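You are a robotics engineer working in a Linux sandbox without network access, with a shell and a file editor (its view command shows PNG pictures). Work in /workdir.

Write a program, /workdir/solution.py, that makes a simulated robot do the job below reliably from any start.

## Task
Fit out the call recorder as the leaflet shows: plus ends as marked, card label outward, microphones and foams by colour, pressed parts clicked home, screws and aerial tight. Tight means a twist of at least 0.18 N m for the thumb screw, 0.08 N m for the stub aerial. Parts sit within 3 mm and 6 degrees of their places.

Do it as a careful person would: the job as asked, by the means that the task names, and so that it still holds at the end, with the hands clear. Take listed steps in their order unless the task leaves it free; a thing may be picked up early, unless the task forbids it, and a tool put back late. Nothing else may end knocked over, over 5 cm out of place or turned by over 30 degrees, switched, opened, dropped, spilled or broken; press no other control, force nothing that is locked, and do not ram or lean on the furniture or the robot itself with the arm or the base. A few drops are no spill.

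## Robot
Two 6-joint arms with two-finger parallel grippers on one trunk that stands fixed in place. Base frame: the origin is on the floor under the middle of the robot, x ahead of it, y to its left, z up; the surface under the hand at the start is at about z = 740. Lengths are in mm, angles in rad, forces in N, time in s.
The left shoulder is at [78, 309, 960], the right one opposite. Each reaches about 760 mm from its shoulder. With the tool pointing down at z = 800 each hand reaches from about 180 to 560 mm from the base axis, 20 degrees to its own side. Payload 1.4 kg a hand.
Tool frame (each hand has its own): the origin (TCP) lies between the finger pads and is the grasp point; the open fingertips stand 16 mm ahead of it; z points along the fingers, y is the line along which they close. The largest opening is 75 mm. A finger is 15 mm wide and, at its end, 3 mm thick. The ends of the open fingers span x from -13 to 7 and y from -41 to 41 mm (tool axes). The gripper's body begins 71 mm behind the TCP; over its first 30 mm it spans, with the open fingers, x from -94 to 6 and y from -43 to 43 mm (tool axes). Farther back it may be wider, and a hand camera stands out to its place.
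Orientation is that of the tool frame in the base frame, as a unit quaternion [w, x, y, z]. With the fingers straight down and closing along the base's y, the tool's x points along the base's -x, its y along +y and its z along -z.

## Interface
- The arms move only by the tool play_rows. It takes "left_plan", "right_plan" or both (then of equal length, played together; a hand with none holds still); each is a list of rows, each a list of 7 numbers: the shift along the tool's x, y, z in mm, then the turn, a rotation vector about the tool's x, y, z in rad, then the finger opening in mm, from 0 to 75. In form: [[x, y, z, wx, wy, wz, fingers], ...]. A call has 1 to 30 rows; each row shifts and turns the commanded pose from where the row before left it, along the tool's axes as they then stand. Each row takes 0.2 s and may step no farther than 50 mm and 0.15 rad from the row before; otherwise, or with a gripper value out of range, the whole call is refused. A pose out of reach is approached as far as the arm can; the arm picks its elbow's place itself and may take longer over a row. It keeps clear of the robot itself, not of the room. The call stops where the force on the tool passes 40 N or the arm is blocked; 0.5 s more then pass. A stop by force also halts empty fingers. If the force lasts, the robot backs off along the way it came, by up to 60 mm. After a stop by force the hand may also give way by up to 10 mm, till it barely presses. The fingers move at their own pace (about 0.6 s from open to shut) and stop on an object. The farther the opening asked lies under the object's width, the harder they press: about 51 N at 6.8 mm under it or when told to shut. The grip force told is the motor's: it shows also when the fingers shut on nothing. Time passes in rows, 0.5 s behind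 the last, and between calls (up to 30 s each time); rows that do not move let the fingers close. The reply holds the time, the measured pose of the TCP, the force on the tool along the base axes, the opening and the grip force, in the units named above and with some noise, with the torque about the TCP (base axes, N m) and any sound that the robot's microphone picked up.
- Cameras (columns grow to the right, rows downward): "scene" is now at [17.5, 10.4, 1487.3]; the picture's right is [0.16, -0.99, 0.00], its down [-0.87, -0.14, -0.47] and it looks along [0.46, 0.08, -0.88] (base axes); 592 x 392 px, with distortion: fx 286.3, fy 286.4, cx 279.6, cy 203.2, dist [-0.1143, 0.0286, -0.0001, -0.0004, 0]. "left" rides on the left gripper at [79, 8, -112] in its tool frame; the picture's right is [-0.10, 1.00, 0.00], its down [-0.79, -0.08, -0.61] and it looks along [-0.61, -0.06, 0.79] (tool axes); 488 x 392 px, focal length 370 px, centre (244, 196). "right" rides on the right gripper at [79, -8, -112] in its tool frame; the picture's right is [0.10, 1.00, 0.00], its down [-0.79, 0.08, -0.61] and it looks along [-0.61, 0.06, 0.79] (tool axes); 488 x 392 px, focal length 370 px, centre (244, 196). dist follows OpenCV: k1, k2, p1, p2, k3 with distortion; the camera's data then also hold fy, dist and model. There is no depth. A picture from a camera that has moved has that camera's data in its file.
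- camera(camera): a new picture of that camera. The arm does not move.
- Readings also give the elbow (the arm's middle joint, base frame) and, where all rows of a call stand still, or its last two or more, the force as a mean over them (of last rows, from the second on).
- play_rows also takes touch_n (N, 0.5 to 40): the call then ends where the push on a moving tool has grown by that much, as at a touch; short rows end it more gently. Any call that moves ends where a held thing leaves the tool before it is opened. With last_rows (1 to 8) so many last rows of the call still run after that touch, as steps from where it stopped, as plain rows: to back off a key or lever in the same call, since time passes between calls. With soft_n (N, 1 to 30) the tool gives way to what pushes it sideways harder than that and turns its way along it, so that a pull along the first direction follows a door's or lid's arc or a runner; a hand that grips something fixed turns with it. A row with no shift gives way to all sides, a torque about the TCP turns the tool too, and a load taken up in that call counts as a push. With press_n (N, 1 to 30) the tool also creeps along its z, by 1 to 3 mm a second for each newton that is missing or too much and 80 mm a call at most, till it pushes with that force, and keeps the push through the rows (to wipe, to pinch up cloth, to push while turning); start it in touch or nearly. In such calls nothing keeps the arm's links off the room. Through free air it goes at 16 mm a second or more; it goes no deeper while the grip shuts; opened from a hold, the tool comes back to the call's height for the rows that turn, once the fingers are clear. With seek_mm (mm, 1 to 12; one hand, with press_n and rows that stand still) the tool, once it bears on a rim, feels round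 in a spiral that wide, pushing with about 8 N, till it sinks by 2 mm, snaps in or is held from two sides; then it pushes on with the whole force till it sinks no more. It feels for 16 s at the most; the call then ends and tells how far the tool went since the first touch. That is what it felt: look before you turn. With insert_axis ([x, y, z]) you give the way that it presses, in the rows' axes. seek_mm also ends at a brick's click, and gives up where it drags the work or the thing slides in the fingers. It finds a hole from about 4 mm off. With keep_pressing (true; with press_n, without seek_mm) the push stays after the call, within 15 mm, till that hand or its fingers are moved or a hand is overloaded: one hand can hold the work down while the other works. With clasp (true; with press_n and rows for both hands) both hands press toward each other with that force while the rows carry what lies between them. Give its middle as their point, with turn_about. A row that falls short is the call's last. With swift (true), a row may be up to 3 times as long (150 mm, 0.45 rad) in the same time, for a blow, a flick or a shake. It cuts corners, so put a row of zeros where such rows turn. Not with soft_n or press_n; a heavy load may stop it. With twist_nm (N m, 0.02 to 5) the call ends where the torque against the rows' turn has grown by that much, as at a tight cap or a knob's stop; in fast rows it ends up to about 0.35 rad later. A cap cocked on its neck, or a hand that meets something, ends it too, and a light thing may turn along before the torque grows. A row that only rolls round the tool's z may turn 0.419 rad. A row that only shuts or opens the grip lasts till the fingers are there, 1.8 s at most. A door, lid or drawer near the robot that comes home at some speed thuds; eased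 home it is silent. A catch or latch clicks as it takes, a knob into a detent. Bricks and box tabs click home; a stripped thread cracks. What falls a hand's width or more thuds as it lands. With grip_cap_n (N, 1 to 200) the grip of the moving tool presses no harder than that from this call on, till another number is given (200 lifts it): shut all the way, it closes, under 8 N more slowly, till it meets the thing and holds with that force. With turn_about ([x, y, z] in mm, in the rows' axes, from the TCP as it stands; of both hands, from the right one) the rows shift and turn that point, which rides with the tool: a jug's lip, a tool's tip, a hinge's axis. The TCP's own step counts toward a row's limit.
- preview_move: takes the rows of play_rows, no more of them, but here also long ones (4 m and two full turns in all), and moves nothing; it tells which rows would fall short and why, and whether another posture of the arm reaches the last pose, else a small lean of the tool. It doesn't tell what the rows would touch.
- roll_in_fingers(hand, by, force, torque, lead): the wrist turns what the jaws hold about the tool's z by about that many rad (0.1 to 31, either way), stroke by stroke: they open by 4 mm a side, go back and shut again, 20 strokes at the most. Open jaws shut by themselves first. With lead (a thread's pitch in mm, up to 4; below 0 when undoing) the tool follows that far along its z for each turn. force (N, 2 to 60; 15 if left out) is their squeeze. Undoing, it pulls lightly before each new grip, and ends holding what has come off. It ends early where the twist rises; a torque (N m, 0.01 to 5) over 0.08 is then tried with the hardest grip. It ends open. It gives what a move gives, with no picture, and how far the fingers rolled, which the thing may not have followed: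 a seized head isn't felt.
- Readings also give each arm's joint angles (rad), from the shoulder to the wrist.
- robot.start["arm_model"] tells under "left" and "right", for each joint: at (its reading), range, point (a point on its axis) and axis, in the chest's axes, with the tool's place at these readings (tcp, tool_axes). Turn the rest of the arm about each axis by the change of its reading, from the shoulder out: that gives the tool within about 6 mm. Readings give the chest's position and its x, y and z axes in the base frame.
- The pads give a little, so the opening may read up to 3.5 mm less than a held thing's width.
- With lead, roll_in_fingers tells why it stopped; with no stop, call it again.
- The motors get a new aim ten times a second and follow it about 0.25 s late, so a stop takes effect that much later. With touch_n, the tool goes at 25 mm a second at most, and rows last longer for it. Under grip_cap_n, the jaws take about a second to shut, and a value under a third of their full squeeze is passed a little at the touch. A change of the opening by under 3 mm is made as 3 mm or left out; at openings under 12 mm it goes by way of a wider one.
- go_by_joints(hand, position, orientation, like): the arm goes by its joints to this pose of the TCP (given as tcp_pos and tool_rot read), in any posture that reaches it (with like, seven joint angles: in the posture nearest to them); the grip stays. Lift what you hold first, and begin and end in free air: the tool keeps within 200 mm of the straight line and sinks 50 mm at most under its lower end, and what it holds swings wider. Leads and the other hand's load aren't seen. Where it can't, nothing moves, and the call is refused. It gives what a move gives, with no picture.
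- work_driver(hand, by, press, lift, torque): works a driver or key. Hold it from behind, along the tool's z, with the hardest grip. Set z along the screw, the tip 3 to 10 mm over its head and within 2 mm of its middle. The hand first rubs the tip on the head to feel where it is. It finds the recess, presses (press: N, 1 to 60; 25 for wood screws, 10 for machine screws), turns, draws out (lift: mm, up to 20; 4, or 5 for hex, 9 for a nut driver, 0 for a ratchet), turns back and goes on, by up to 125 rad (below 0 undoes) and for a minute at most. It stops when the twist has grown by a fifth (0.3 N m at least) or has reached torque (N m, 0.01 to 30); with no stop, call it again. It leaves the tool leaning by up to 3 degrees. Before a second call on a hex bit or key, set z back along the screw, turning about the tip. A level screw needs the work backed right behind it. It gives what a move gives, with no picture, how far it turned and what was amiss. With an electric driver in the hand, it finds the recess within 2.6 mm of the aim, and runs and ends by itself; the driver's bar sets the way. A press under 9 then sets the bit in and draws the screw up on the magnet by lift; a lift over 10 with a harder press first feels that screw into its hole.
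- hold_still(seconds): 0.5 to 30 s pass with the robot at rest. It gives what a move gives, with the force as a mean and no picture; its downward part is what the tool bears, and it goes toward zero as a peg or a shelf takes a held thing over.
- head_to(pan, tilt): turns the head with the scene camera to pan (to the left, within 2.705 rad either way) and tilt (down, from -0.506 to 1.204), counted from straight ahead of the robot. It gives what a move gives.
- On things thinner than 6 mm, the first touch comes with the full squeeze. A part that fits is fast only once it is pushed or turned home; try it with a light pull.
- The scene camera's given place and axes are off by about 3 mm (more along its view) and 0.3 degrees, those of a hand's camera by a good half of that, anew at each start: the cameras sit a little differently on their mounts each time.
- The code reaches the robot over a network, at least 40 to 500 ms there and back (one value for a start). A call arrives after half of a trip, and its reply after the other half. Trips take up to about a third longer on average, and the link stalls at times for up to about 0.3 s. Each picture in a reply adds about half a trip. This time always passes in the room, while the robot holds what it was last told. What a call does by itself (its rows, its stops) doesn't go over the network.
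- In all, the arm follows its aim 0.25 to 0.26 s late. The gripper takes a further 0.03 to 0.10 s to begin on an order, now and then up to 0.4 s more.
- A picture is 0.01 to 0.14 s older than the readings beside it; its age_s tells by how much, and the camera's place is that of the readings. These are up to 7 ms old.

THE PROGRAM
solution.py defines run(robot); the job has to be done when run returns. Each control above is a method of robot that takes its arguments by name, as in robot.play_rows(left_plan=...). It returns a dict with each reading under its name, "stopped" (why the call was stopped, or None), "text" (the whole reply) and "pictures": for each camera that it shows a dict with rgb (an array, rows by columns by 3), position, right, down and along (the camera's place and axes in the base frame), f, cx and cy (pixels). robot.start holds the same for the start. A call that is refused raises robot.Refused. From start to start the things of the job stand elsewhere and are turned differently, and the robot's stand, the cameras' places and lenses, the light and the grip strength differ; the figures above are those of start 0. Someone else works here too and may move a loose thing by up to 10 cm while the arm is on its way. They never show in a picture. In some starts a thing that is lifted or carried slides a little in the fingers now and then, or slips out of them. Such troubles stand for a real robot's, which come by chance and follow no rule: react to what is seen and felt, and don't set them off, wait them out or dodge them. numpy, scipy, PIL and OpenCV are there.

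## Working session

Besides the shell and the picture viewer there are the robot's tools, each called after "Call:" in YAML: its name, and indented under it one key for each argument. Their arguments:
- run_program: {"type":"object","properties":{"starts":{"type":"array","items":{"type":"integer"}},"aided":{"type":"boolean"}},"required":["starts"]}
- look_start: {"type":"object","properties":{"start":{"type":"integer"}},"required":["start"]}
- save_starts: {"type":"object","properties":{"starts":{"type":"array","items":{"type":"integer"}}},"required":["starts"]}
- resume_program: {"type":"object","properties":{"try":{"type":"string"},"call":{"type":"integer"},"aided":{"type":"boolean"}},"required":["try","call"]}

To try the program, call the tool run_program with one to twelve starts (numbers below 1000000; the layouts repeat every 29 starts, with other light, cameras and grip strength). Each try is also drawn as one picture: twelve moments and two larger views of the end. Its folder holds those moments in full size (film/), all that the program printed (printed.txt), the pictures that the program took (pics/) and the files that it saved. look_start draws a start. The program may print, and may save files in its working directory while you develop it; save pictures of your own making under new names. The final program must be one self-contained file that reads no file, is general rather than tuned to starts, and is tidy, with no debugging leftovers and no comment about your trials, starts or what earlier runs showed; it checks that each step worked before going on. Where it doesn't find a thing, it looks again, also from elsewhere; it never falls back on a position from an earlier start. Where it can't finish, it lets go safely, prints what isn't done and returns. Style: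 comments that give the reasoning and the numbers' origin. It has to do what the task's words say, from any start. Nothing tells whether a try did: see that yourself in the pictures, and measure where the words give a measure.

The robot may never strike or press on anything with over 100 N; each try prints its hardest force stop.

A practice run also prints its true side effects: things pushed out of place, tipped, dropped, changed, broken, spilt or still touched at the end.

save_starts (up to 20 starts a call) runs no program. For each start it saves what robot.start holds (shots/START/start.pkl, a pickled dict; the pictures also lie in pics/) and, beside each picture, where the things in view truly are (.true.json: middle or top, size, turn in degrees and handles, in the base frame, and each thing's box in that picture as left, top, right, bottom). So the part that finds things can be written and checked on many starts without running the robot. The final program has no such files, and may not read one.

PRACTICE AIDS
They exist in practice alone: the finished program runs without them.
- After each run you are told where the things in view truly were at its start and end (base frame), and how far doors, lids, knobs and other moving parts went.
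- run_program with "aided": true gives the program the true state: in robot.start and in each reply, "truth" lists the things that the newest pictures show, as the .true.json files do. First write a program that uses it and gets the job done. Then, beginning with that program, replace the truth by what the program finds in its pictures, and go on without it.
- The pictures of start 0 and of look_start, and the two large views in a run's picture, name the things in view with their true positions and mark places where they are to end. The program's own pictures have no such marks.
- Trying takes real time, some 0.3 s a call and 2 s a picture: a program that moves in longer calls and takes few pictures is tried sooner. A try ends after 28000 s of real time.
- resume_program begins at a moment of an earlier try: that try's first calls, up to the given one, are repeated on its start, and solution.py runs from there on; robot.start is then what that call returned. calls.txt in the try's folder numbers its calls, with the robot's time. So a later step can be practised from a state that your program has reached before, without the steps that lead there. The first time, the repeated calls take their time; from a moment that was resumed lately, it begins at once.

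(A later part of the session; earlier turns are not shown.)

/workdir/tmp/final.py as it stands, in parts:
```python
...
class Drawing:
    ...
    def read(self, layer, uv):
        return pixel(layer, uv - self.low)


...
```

```bash
cd /workdir && sed -n '/^# -* *arms\|^class Belief/,$p' dev/p4_arm.py | head -5; cat dev/p4_arm.py | sed -n '1,168p'
```

```text
class Belief:
    """A Kalman filter over the errors of arms, cameras and things. Each look
    ties a thing to a camera, and so mends both by what is least sure."""

    def __init__(self):
from p3_vision import *


def log(*a):  # DEV
    pass  # DEV


# --------------------------------------------------------------------- arm
# Joint angles q are counted from the posture with the upper arm upright and
# the tool straight down; the lengths are those of robot.start["arm_model"].
HALF = np.pi / 2
LOW = np.array([-2.58, -1.536, 0.035 - HALF, -1.536 - HALF, -1.536, -2.059])
HIGH = np.array([2.58, 2.059, 3.054 - HALF, 1.536 - HALF, 1.536, 2.059])
LINKS = [(Z, (0, 0, 0)), (Y, (20, 0, 0)), (Y, (0, 0, 264)), (Y, (245, 0, 60)), (X, (0, 0, -74)), (Z, (0, 0, 0))]
DOWN = turn(np.pi * Y)
FLANGE = DOWN @ shift(44, 0, 166.3)
FOREARM, BEND = np.hypot(245, 60), np.arctan2(245, 60)
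# The hand cameras' mean places on the tool; each start's own is measured.
MOUNT = {"left": shift(78.55, 8.07, -110.89) @ turn((-0.4940, -0.5450, 1.6024)),
         "right": shift(79.19, -7.81, -111.47) @ turn((-0.5327, -0.4831, 1.4159))}
# Measured on the joints: stiffness in N mm / rad; the lag behind the command that
# friction causes, its scatter, and half the play between motor and link, in rad.
STIFF = np.array([80, 80, 80, 10, 10, 10]) * 1e3
DRAG = np.array([5.5, 19, 14, 12, 12, 10]) * 1e-3
SCATTER = np.array([2.2, 5, 5, 4, 3.5, 3.5]) * 1e-3
PLAY = np.array([3, 0, 0, 0, 1.5, 1.5]) * 1e-3
# What a fit of joint offsets and the foot's place leaves over, in mm and rad.
STRAY = np.repeat([0.9, 0.0045], 3)
ROW_GRAIN = np.repeat([0.1, np.radians(0.01)], 3)       # the steps in which rows are taken
JOINT_SETS = [np.flatnonzero([k >> j & 1 for j in range(6)]) for k in range(1, 64)]


def chain(q):
    """The six joints' frames and the tool's, seen from the arm's foot."""
    frames, T = [], np.eye(4)
    for (axis, offset), angle in zip(LINKS, q):
        step = turn(axis * angle)
        step[:3, 3] = offset
        T = T @ step
        frames.append(T)
    return frames + [T @ FLANGE]


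def angles(T):
    """The inverse of chain() with the elbow up; None out of reach."""
    wrist = T[:3, 3] - T[:3, :3] @ (44, 0, 166.3)
    swing = np.arctan2(wrist[1], wrist[0])
    M = (turn(-swing * Z) @ T @ DOWN)[:3, :3]
    pitch = np.arctan2(M[0, 2], M[2, 2])
    x, z = np.hypot(*wrist[:2]) - 20 + 74 * np.sin(pitch), wrist[2] + 74 * np.cos(pitch)
    cos = (x * x + z * z - 264 ** 2 - FOREARM ** 2) / (2 * 264 * FOREARM)
    if abs(cos) > 1:
        return None
    elbow = np.arccos(cos)
    shoulder = np.arctan2(x, z) - np.arctan2(FOREARM * np.sin(elbow), 264 + FOREARM * cos)
    return np.array([swing, shoulder, elbow - BEND, pitch - shoulder - elbow + BEND,
                     np.arcsin(min(max(-M[1, 2], -1), 1)), np.arctan2(M[1, 0], M[1, 1])])


def slack(q):
    """How far a posture is from the joints' ends and from the stretched elbow."""
    return float(min((q - LOW).min(), (HIGH - q).min(), 0.35 * (q[2] + BEND - 0.12)))


def jacobian(frames, point):
    """Shift of a point, and the turn, for each joint (base axes)."""
    axes = np.array([F[:3, :3] @ axis for F, (axis, _) in zip(frames, LINKS)])
    return np.vstack([np.cross(axes, point - np.array([F[:3, 3] for F in frames[:6]])).T, axes.T])


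def finger_balls():
    """Balls (x, y, z, radius) that fill the finger on the +y side when shut."""
    balls = []
    for z in (14.8, 10, 5, 0, -6, -13, -21, -30, -40, -50, -60):
        far, inner, outer = (np.interp(z, SECTIONS[:, 0], SECTIONS[:, k]) for k in (1, 2, 3))
        r = (outer - inner) / 2
        balls += [(x, inner + r, z, r) for x in np.linspace(far + r, 6.4 - r, int((6.4 - far) / (4 + r)) + 1)]
    return np.array(balls)


FINGER = finger_balls()
PALM = np.array([(x, y, -86, 15) for x in (-79, -56, -33, -9) for y in (-29, -10, 10, 29)]
                + [(x, y, z, 4) for x in (-90, 2) for y in np.linspace(-40, 40, 7) for z in (-75, -97)]
                + [(x, y, z, r) for x, z, r in ((-86, -67, 7), (-74, -56, 6)) for y in np.linspace(-36, 36, 7)]     # a rack
                + [(-44, 0, z, 34) for z in (-115, -140, -166)]
                + [(x, 0, -124, 10) for x in range(-5, 80, 14)]       # the camera's stalk
                + [(86, 0, -122, 26)], float)                         # the camera, on either hand


def hand_balls(opening):
    finger = FINGER + (0, opening / 2, 0, 0)
    return np.vstack([finger, finger * (1, -1, 1, 1), PALM])


def moved(T, balls):
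    return np.c_[apply(T, balls[:, :3]), balls[:, 3]]


def read_pose(reply, name):
    T = shift(reply[name + "_tcp_pos"])
    T[:3, :3] = Rotation.from_quat(np.roll(reply[name + "_tool_rot"], -1)).as_matrix()
    return T


def camera_pose(picture):
    return frame(picture["right"], picture["along"], picture["position"])


class Obstacles:
    """Boxes and cylinders, as (pose, half sizes, is round), and the table."""

    def __init__(self, solids, balls=None):
        self.poses = np.array([s[0] for s in solids]).reshape(-1, 4, 4)
        self.half = np.array([s[1] for s in solids], float).reshape(-1, 3)
        self.round = np.array([s[2] for s in solids], bool)
        self.span = np.einsum("kij,kj->ki", np.abs(self.poses[:, :3, :3]), self.half)
        self.balls = balls      # the other arm

    def distances(self, balls, far=30.0, table=True):
        """Each ball's distance from the nearest obstacle, `far` at most."""
        p, r = balls[:, :3], balls[:, 3]
        out = np.minimum(p[:, 2] - TABLE, far + r) if table else far + r
        close = (np.abs(p[:, None] - self.poses[:, :3, 3]) < self.span + (r + far)[:, None, None]).all(-1)
        i, k = np.nonzero(close)
        local = np.abs(np.einsum("ni,nij->nj", p[i] - self.poses[k, :3, 3], self.poses[k, :3, :3]))
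        local[:, 0] = np.where(self.round[k], np.hypot(local[:, 0], local[:, 1]), local[:, 0])
        local[self.round[k], 1] = -1e3
        d = local - self.half[k]
        np.minimum.at(out, i, np.sqrt((np.maximum(d, 0) ** 2).sum(1)) + np.minimum(d.max(1, initial=-1e3), 0))
        if self.balls is not None:
            # The robot keeps its arms apart by itself; 20 mm more spares it that.
            big = np.flatnonzero(r > 12)
            apart = np.linalg.norm(p[big, None] - self.balls[:, :3], axis=-1) - self.balls[:, 3]
            out[big] = np.minimum(out[big], apart.min(1) - 20)
        return out - r

    def clearance(self, balls, **options):
        return float(self.distances(balls, **options).min())


class Belief:
    """A Kalman filter over the errors of arms, cameras and things. Each look
    ties a thing to a camera, and so mends both by what is least sure."""

    def __init__(self):
        self.cov, self.nodes = np.zeros((0, 0)), []

    def add(self, node, spread):
        node.slot = slice(len(self.cov), len(self.cov) + len(spread))
        self.cov = np.pad(self.cov, (0, len(spread)))
        self.nodes.append(node)
        self.reset(node.slot, spread)

    def reset(self, slot, spread):
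        self.cov[slot] = self.cov[:, slot] = 0
        self.loosen(slot, spread)

    def loosen(self, slot, spread):
        self.cov[slot, slot] += np.diag(np.square(spread))

    def update(self, A, S, x, C):
        """A maps the errors to a motion of covariance S, which was found to be x with covariance C."""
        K = self.cov @ A.T @ np.linalg.inv(S)
        self.cov -= K @ (S - C) @ K.T
        self.cov = (self.cov + self.cov.T) / 2
        for node in self.nodes:
            node.correct(K[node.slot] @ x)
```

```bash
cd /workdir && sed -n '232,$p' dev/p4_arm.py; awk 'length>130{print NR": "length}' tmp/final.py | tr '\n' ' '
```

```text
        S = A @ belief.cov @ A.T
        belief.update(A, S, np.zeros(3), np.linalg.inv(np.linalg.inv(S) + np.eye(3) / 2.5 ** 2))
        self.mount, self.astray = MOUNT[name], slice(self.slot.stop - 6, self.slot.stop)
        self.drag, self.bias = DRAG.copy(), np.zeros(6)     # each joint's lag is learnt: bias +- drag
        self.heard = ""
        self.load, self.load_at = np.zeros(3), np.zeros(3)      # the force it is to exert, and where on the tool
        self.take(robot.start)
        self.grip = min(self.width, 75)
        self.start_anew()

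    def start_anew(self):
        """Takes the commanded joint angles, and the pose that the rows add up to, from the readings."""
        self.aim, self.sent = self.motors.copy(), chain(self.motors)[-1]

    def correct(self, x):
        self.error = self.error + x
        self.foot, self.stray = self.stand @ nudge(self.error[6:12]), nudge(self.error[12:])

    def motion(self, point):
        frames, A = self.frames(self.q), np.zeros((6, len(self.belief.cov)))
        A[:, self.slot] = np.hstack([jacobian(frames, point), lever(self.foot, self.foot[:3, 3], point),
                                     lever(frames[-1], frames[-1][:3, 3], point)])
        return A

    def take(self, reply):
        s, a = self.side, np.radians(np.degrees(reply[self.name + "_joint angles"]).round(1))
        self.weigh(np.array([-s * a[0], a[1], a[3] - HALF, a[4] - HALF, s * (a[5] - HALF), s * a[6]]),
                   read_pose(reply, self.name))
        self.width = reply[self.name + "_grip_width"]
        self.reply = reply

    def weigh(self, q, read):
        """The angles come in steps of 0.1 degrees (0.6 mrad of error), the tool's
        place to 0.1 mm and its turn to 0.8 mrad; all are weighed together."""
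        frames = [self.stand @ F for F in chain(q)]
        T = frames[-1]
        J, noise = jacobian(frames, T[:3, 3]), np.diag((np.repeat([0.1, 8e-4], 3) / 6e-4) ** 2)
        self.motors = q + J.T @ np.linalg.solve(J @ J.T + noise, np.r_[(read - T)[:3, 3], rotvec(read @ inv(T))])
        q = np.clip(self.q, self.motors - PLAY, self.motors + PLAY)
        # The stray error and the bias belong to a posture, so they fade as the arm moves on.
        keep = np.exp(-norm(q - self.q) / 0.7)
        self.belief.cov[self.astray] *= keep
        self.belief.cov[:, self.astray] *= keep
        self.belief.loosen(self.astray, STRAY * np.sqrt(1 - keep ** 2))
        self.correct(np.r_[np.zeros(12), (keep - 1) * self.error[12:]])
        self.q, self.bias = q, self.bias * keep

    def frames(self, q):
        frames = [self.foot @ F for F in chain(q + self.error[:6])]
        return frames[:6] + [frames[6] @ self.stray]

    @property
    def pose(self):
        return self.frames(self.q)[-1]

    @property
    def told(self):
        """The tool's pose as the robot itself reckons it."""
        return self.stand @ chain(self.motors)[-1]

    def solve(self, T, margin=0.07):
        """The readings that put the tool at T, if it can go there."""
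        q = angles(inv(self.foot) @ T @ inv(self.stray))
        if q is None or slack(q) < margin or slack(q - self.error[:6]) < margin:
            return None
        return q - self.error[:6]

    def balls(self, q, hand, told=False):
        """The arm as balls, given those that ride on the tool: where it truly is, or where the readings tell."""
        frames = [self.stand @ F for F in chain(q)] if told else self.frames(q)
        shoulder, elbow, wrist, bend = (frames[k][:3, 3] for k in (1, 2, 3, 4))
        along = np.linspace(0.2, 1, 5)[:, None]
        links = np.vstack([shoulder + (elbow - shoulder) * along, elbow + (wrist - elbow) * along,
                           bend + 40 * frames[3][:3, 0]])
        return np.vstack([moved(frames[-1], hand), np.c_[links, np.full(len(links), 46)]])

    def play(self, aims, **options):
        """Sends commanded joint angles as rows, cut to the rows' limits."""
        rows, last = [], self.aim
        for aim in aims:
            # A command beyond the joints' ends would be cut short, and the count of rows lost.
            aim = np.clip(aim, np.maximum(LOW + 0.01, [-9, -9, 0.1 - BEND, -9, -9, -9]), HIGH - 0.01)
            n = int(np.abs(aim - last).max() / 0.14) + 1
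            while True:
                poses = [chain(last + (aim - last) * k / n)[-1] for k in range(1, n + 1)]
                if all(norm(s[:3]) < 48 and norm(s[3:]) < 0.145 for s in map(gap, [self.sent] + poses, poses)):
                    break
                n += 1
            for T in poses:
                # The robot rounds each row. What is lost so goes into the next one, lest it add up.
                row = np.rint(gap(self.sent, T) / ROW_GRAIN) * ROW_GRAIN
                rows.append([*map(float, row), float(self.grip)])
                self.sent = self.sent @ nudge(row)
            last = aim
        self.aim = last.copy()
        for k in range(0, len(rows), 30):
            self.take(self.robot.play_rows(**{self.name + "_plan": rows[k:k + 30]}, **options))
            self.heard += self.reply["text"]
            if self.reply["stopped"]:
                self.start_anew()       # as the robot does after a stop
                return False
            if "out of reach" in self.reply["text"]:
                self.resync()
                self.reply["stopped"] = "a row fell short"
                return False
        return True

    def resync(self):
        """Rows are relative, so where the command isn't known it is set anew."""
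        T = self.told
        try:
            reply = self.robot.go_by_joints(hand=self.name, position=T[:3, 3].tolist(), like=self.reply[self.name + "_joint angles"],
                                            orientation=np.roll(Rotation.from_matrix(T[:3, :3]).as_quat(), 1).tolist())
        except self.robot.Refused:
            return      # too near to the trunk or the other arm; the next time will do
        self.start_anew()
        self.take(reply)

    def sag(self, q):
        """What the command must lead by, friction aside, for the joints to bear the load."""
        frames = self.frames(q)
        return self.bias + self.load @ jacobian(frames, apply(frames[-1], self.load_at))[:3] / STIFF

    def follow(self, path, rest=2, **options):
        """Goes along joint angles, leading each joint by its friction."""
        aims, last, full = [], self.q, self.drag + PLAY
        lead = np.clip(self.aim - self.q - self.sag(self.q), -full, full)
        for q in path:
            lead = np.where(np.abs(q - last) > 1e-3, np.sign(q - last) * full, lead)
            aims.append(q + lead + self.sag(q))
            last = q
        return self.play(aims + aims[-1:] * rest, **options)

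    def step(self, joints, moves, rows=1):
        """Moves these joints alone. The others are eased toward the middle of their friction, which holds them."""
        sag, shares = self.sag(self.q), np.minimum(np.arange(1, rows + 3) / rows, 1)[:, None]
        aims = np.tile(self.motors + sag + np.clip(self.aim - self.motors - sag, -0.4 * self.drag, 0.4 * self.drag), (rows + 2, 1))
        aims[:, joints] = (self.q + sag)[joints] + shares * moves + np.sign(moves) * (self.drag + PLAY)[joints]
        return self.play(aims)

    def trim(self, tip, goal, within, tries=8, drift=(0, 0)):
        """Brings the tool's point `tip` to where it is at the pose `goal`, within so much sideways
        (of a line that drifts by `drift` for each mm down), in height, in tilt and in yaw. The joints
        stick and slip, so each try moves only those that will do and that scatter least.
        Returns the last miss, in units of `within`."""
        scale = np.eye(6)
        scale[:2, 2] = drift
        scale /= np.array(within)[[0, 0, 1, 2, 2, 3], None]

        def size(e):
            return max(norm(e[:2]), abs(e[2]), norm(e[3:5]), abs(e[5]))

        stuck = 0
        for k in range(tries + 1):
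            frames = self.frames(self.q)
            point = apply(frames[-1], tip)
            miss = scale @ np.r_[apply(goal, tip) - point, rotvec(goal @ inv(frames[-1]))]
            log("   trim", miss / np.diag(scale) * (1, 1, 1, 1e3, 1e3, 1e3), self.bias * 1e3)  # DEV
            if size(miss) < 1 or k == tries:
                break
            J, options = scale @ jacobian(frames, point), []
            for joints in JOINT_SETS:
                moves = np.linalg.lstsq(J[:, joints], miss, rcond=None)[0]
                rest = size(miss - J[:, joints] @ moves)
                options.append((30 * max(rest - 0.8, 0) + rest + norm(J[:, joints] * SCATTER[joints]) + 5 * norm(moves), joints, moves))
            _, joints, moves = min(options, key=lambda o: o[0])
            log("     move", joints + 1, moves * 1e3)  # DEV
            before, ways = self.motors, np.sign(moves)
            if np.abs(moves).max() > 0.15 or stuck > 2 or not self.step(joints, moves):
                break
            # A hand that stays far off, try after try, rests on something.
            stuck = stuck + 1 if norm(self.motors - before) < 0.15 * norm(moves) and norm(moves) > 0.012 else 0
            late = (self.aim - self.motors - self.sag(self.q))[joints] - ways * self.drag[joints]
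            late = np.clip(late + 4e-3 * ways * (np.abs(self.motors - before)[joints] < 1e-3), -0.01, 0.01)
            self.bias[joints] = np.clip(self.bias[joints] + 0.35 * late, -0.035, 0.035)      # more than that is a touch
            self.drag[joints] = np.clip(self.drag[joints] + 0.12 * ways * late, 0.6 * DRAG[joints], 1.5 * DRAG[joints])
        return size(miss)

    def arc(self, tip):
        """Where the point `tip` goes, and the shoulder's turn, for each mm that the shoulder alone lowers it."""
        frames = self.frames(self.q)
        way = jacobian(frames, apply(frames[-1], tip))[:3, 1]
        return way / -way[2], 1 / -way[2]

    def dip(self, tip, depth):
        """Lowers the hand, 5 mm a row, by the shoulder alone, which keeps the other joints where they were trimmed."""
        return self.step([1], np.array([depth * self.arc(tip)[1]]), 1 + int(max(depth, 0) / 5))

    def unload(self):
        """Draws the shoulder up by less than its friction: the hand stays, but presses with some 1.5 N only."""
        return self.play([self.motors + self.sag(self.q) - self.drag * [0, 0.6, 0, 0, 0, 0]] * 3)

    def bear(self, tip, q, forces):
        """Stays at the angles q and pushes down at `tip` with each force in turn. Every joint
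        gets just the lead that its share of the force needs, so nothing is shoved sideways."""
        frames = self.frames(q)
        share = -jacobian(frames, apply(frames[-1], tip))[2] / STIFF
        return self.play([q + self.sag(q) + share * f + np.clip(share * f, -DRAG, DRAG) * [0, 1, 1, 0, 0, 0] for f in forces])

    def line(self, T, step=15.0):
        """Joint angles along the straight way to T; None if it leaves the reach."""
        start = self.pose
        way = gap(start, T)
        n = int(max(norm(way[:3]) / step, norm(way[3:]) / min(step / 70, 0.08))) + 1
        path = [self.solve(start @ nudge(way * k / n), 0.02) for k in range(1, n + 1)]
        return None if any(q is None for q in path) else path

    def set_grip(self, opening, **options):
        self.grip = opening
        return self.play([self.aim], **options)
565: 132 1075: 133 1100: 131 1127: 136 1348: 146 1427: 132 1492: 152 2150: 141 2309: 133 2316: 135 2344: 133 2569: 133 2578: 136 
```

```bash
cd /workdir && cat > dev/lint.py <<'EOF'
"""dev: unused names, attributes and arguments in a built file"""
import ast,sys,re,collections
src=open(sys.argv[1]).read();tree=ast.parse(src)
loads=collections.Counter();attrs=collections.Counter()
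for n in ast.walk(tree):
    if isinstance(n,ast.Name) and isinstance(n.ctx,ast.Load): loads[n.id]+=1
    if isinstance(n,ast.Attribute) and isinstance(n.ctx,ast.Load): attrs[n.attr]+=1
    if isinstance(n,ast.AugAssign) and isinstance(n.target,ast.Attribute): pass
for n in tree.body:
    names=[]
    if isinstance(n,(ast.FunctionDef,ast.ClassDef)): names=[n.name]
    elif isinstance(n,ast.Assign): names=[x.id for t in n.targets for x in ast.walk(t) if isinstance(x,ast.Name) and isinstance(x.ctx,ast.Store)]
    elif isinstance(n,(ast.Import,ast.ImportFrom)): names=[(a.asname or a.name) for a in n.names]
    for x in names:
        if not loads[x]: print('unused global',x,n.lineno)
for c in [n for n in tree.body if isinstance(n,ast.ClassDef)]:
    for f in c.body:
        if isinstance(f,ast.FunctionDef) and not f.name.startswith('__') and not attrs[f.name]: print('unused method',c.name,f.name)
for n in ast.walk(tree):
    if isinstance(n,ast.Attribute) and isinstance(n.ctx,ast.Store) and not attrs[n.attr]: print('unused attr',n.attr,n.lineno)
import builtins
glob=set(dir(builtins))|{x.id for n in tree.body if not isinstance(n,(ast.FunctionDef,ast.ClassDef)) for x in ast.walk(n) if isinstance(x,ast.Name) and isinstance(x.ctx,ast.Store)}|{n.name for n in tree.body if isinstance(n,(ast.FunctionDef,ast.ClassDef))}|{(a.asname or a.name) for n in tree.body if isinstance(n,(ast.Import,ast.ImportFrom)) for a in n.names}
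tops=[f for n in tree.body for f in ([n] if isinstance(n,ast.FunctionDef) else n.body if isinstance(n,ast.ClassDef) else []) if isinstance(f,ast.FunctionDef)]
for f in tops:
    st={x.id for x in ast.walk(f) if isinstance(x,ast.Name) and isinstance(x.ctx,ast.Store)}|{a.arg for x in ast.walk(f) if isinstance(x,ast.arguments) for a in x.args+x.kwonlyargs+[y for y in (x.vararg,x.kwarg) if y]}|{x.name for x in ast.walk(f) if isinstance(x,(ast.FunctionDef,ast.ExceptHandler)) and x is not f and x.name}
    ld={x.id for x in ast.walk(f) if isinstance(x,ast.Name) and isinstance(x.ctx,ast.Load)}
    for x in st-ld-{'_','self'}: print('unused local',f.name,x)
    for x in ld-st-glob: print('UNDEFINED',f.name,x)
    if not ast.get_docstring(f) and len(f.body)>4 and f.name!='__init__': print('no doc',f.name)
EOF
python dev/lint.py tmp/final.py; grep -n -i "start \|starts\|trial\|tried\|earlier\|run \|runs\|debug\|todo\|measured" tmp/final.py | grep "#\|\"\"\"" | cut -c1-170
```

```text
unused global yaw_of 88
unused global wrap 92
unused global LID_TOP 189
no doc make_case
no doc make_lid
no doc make_card
no doc add
no doc view
no doc draw_back
unused local drag before
unused local fetch cost
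unused local tighten stroke
no doc work
179:# Sizes were measured from pictures of the parts, and colours are as they look
181:# stands or is fitted, from its lowest point; a cell's runs from minus to plus.
188:# Places in the case: x runs along the deck toward the yellow socket, y toward the deck.
750:# The hand cameras' mean places on the tool; each start's own is measured.
753:# Measured on the joints: stiffness in N mm / rad; the lag behind the command that
952:    joint, a misplaced foot and a stray rest at the tool) are measured by eye."""
958:        # The errors' means and scatter were measured. The wrist errs most, by some degrees;
1390:        every way of resting is tried about the head. Returns the three that fit a view best."""
1536:        """The board and the block look much alike, so each is also tried in the other's place."""
2379:            place.balks += 1        # by turns, it is tried with less room and dragged
2521:        """Starts the card in its slot, which is only 0.6 mm longer and 1 mm wider than it. It goes in aslant, its low
2628:        """The longest run of stances, 15 degrees apart, through which a hand can turn clockwise."""
2658:            arm.load, arm.load_at = -3 * Z, GRASP       # a light push starts the thread
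2668:            # twice, and more often if it comes before the thread can have run down.
```

```bash
cd /workdir && awk 'length>125{print NR": "$0}' tmp/final.py | cut -c1-175; sed -n '84,96p;176,194p' tmp/final.py; grep -n "^def make_case" -A3 tmp/final.py; grep -n "^def make_lid" -A2 tmp/final.py;  grep -n "^def make_card" -A2 tmp/final.py; grep -ln "yaw_of\|wrap(\|LID_TOP" dev/*.py
```

```text
272:     return Kind(m.done(creases=True), [slab((-115, 115), (-60, 60), (0, 23)), slab((-35, 35), (-7, 7), (23, 41))], weight=2.2)
565:         score = likeness((b - a) * self.stress[pick], self.step[pick], (a + b)[..., 0] / 2 * self.stress[pick, 0], self.shiny[pick])
678:     share, spread, mixed = {MAT: (0.95, 0.13, 0), WOOD: (0.9, 0.17, 0), WHITE: (0.85, 0.15, 0.03)}.get(paint, (0.78, 0.2, blur))
1075:             reply = self.robot.go_by_joints(hand=self.name, position=T[:3, 3].tolist(), like=self.reply[self.name + "_joint angles"],
1100:         aims = np.tile(self.motors + sag + np.clip(self.aim - self.motors - sag, -0.4 * self.drag, 0.4 * self.drag), (rows + 2, 1))
1127:                 options.append((30 * max(rest - 0.8, 0) + rest + norm(J[:, joints] * SCATTER[joints]) + 5 * norm(moves), joints, moves))
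1159:         return self.play([q + self.sag(q) + share * f + np.clip(share * f, -DRAG, DRAG) * [0, 1, 1, 0, 0, 0] for f in forces])
1337:         noise = np.diag(np.repeat([0.3 * pixel_size, (0.35 if body.kind.big else 0.7) * pixel_size / body.kind.size], 3) ** 2)
1348:         twins = [body.pose @ body.kind.twin] if moved_by and body.kind.twin is not None and (abs(body.pose[2, 2]) < 0.9 or body.kind.soft) else []
1427:                 body.known = body.sure = bool(self.sight(view, body, 3, guesses=rivals + ([body.perch.pose] if body.perch else [])))
1463:         levels = [TABLE] if kind.big else np.unique(np.r_[TABLE, self.ground(view.at_height(uv, TABLE + 25), [body]).round(1)])
1492:             out.append((total.max() * (1 if tilt else 1.1), mean[total.argmax()], shift(centre) @ turn(yaw * Z) @ turn(tilt * Y) @ shift(-kind.middle)))
1611:     GRIPS[MICROPHONES[colour]] = grips((0, 0, 22), 20.2, ANY, (9, 12)) + grips((0, 0, 48), 15.6, ANY, (9, 12), 0.3) + by_ends(65)
1612:     GRIPS[FOAMS[colour]] = grips((0, 0, 27), 31.8, ANY, (6,)) + grips((0, 0, 15), 31.8, both(155, 140, 130), (6,), fits=False)
1693:                     stance.cost += cost + 0.12 / min(slack(low), slack(high), 0.5) + (2.5 if placing else 1) * (1 + tool[2, 2])
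1764:                         cost = 0.6 * rank - np.clip(hook, 0, 12) / 4 + 1.5 * tilt + 0.015 * behind[k] * (1 if hook > 3 else 0.3)
1829:         q = angles(inv(arm.stand) @ shift(place) @ turn(arm.side * np.arctan2(abs(place[1]) - 300, place[0] - 60) * Z) @ DOWN)
2008:         top = max([h + 7 for h in (14, 21, 28, 35) if obstacles.clearance(moved(stance.raised(h), hand), table=False) < 7] + [14])
2150:         for arm.load, part in ((-Z * push / 2, [arm.q]), (-Z * push, [arm.q]), (unit(way) * (push + body.kind.weight) / 2 - Z * push, path)):
2256:         self.places = [Place("cell", w.cells, w.case, shift(*xy, 22) @ turn(HALF * Y) @ shift(-CELL.middle), 18, 2, 8, 32, True)
2309:         ends = self.puts(part, place.goals(), [(a, g) for a in self.world.arms for g in GRIPS[part.kind] if g.fits]) if place else {}
2313:             puts = ((takes[a, g], s) for a, g in starts[:20] for s in planner.stances(a, part, pose, g, obstacles, placing=True))
2316:                 options.append((cost + take.cost + put.cost + min(itertools.islice(onward, 4), default=100 * bool(place)), take, pose))
2317:             if sum(o[0] < 100 for o in options) > (40 if part.kind.big else 12) or len(options) > (400 if part.kind.big else 80):
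2344:             if not (other.kind.big or other.fitted) and norm(other.centre - part.centre) < 200 and self.planner.takes(part, [other]):
2345:                 detour = self.detour(other, self.planner.takes(other), avoid=[drum(200, (TABLE, TABLE + 60), part.centre[:2])])
2569:         choices = [[place.pose @ turn(a * Y) for a in both(lean)] for lean in (0.14, 0.09)] if part.kind is CARD else [place.goals()]
2578:             # A foam cocks on the head's rim up to 5 mm down. Beyond that it is let go, lest it pinch the head, and slides on by itself.
2703:         """Counts a part as fitted if it has clicked, or is tight and looks so. Where only the pictures can tell, they must have
    R = T[:3, :3]
    return np.block([[R, np.cross(R.T, point - origin).T], [np.zeros((3, 3)), R]])


def yaw_of(T):
    return float(np.arctan2(T[1, 0], T[0, 0]))


def wrap(angle):
    return (angle + np.pi) % (2 * np.pi) - np.pi


def circle(radius, centre, n=24):


# ------------------------------------------------------------------ models
# Sizes were measured from pictures of the parts, and colours are as they look
# from above once the table's is scaled to MAT's. Each thing's z axis points up as it
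# stands or is fitted, from its lowest point; a cell's runs from minus to plus.
TABLE = 740.0
MAT, GREEN, GREY, HOLE, BLACK, STEEL, BRASS, RED, YELLOW, ORANGE, BLUE, WHITE, WOOD, PAPER = range(14)
PAINTS = np.float32([(180, 166, 136), (80, 84, 55), (106, 101, 89), (18, 17, 14), (46, 44, 40), (118, 113, 103),
                     (140, 100, 42), (145, 44, 35), (180, 142, 32), (165, 100, 45), (50, 58, 78), (215, 206, 192),
                     (187, 156, 109), (205, 195, 177)])

# Places in the case: x runs along the deck toward the yellow socket, y toward the deck.
FLOOR, RIM, DECK, LID_TOP = 7.0, 28.0, 40.0, 45.0
CRADLES = [(-56, 2), (-56, -44), (8, 2), (8, -44)]
SLOT, RING, STUD = (66, -46), (66, 2), (0, 60.3)
BOSSES = [(-102.2, -21), (102.2, -21)]
SOCKETS = {"red": (-85, 60.3), "yellow": (85, 60.3)}
HOLDER = shift(-78, -35, 8.6)       # where the card stands on the board
236:def make_case():
237-    m = Mesh()
238-    m.box((-115, 115), (39.7, 81), (2.6, DECK), GREEN)
239-    m.loft([[(d - 115, d - 81, z), (115 - d, d - 81, z), (115 - d, 38.8 - d, z), (d - 115, 38.8 - d, z)]
265:def make_lid():
266-    m = Mesh()
267-    m.box((-115, 115), (-59.9, 59.9), (6, 22.8), GREEN)       # it stands on four tabs, 6 mm high
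295:def make_card():
296-    m = Mesh()
297-    m.box((-11.95, 11.95), (-1, 1), (0, 32), BLUE)
dev/an.py
dev/dry.py
dev/p1_math.py
dev/p2_models.py
dev/p8_job.py
```

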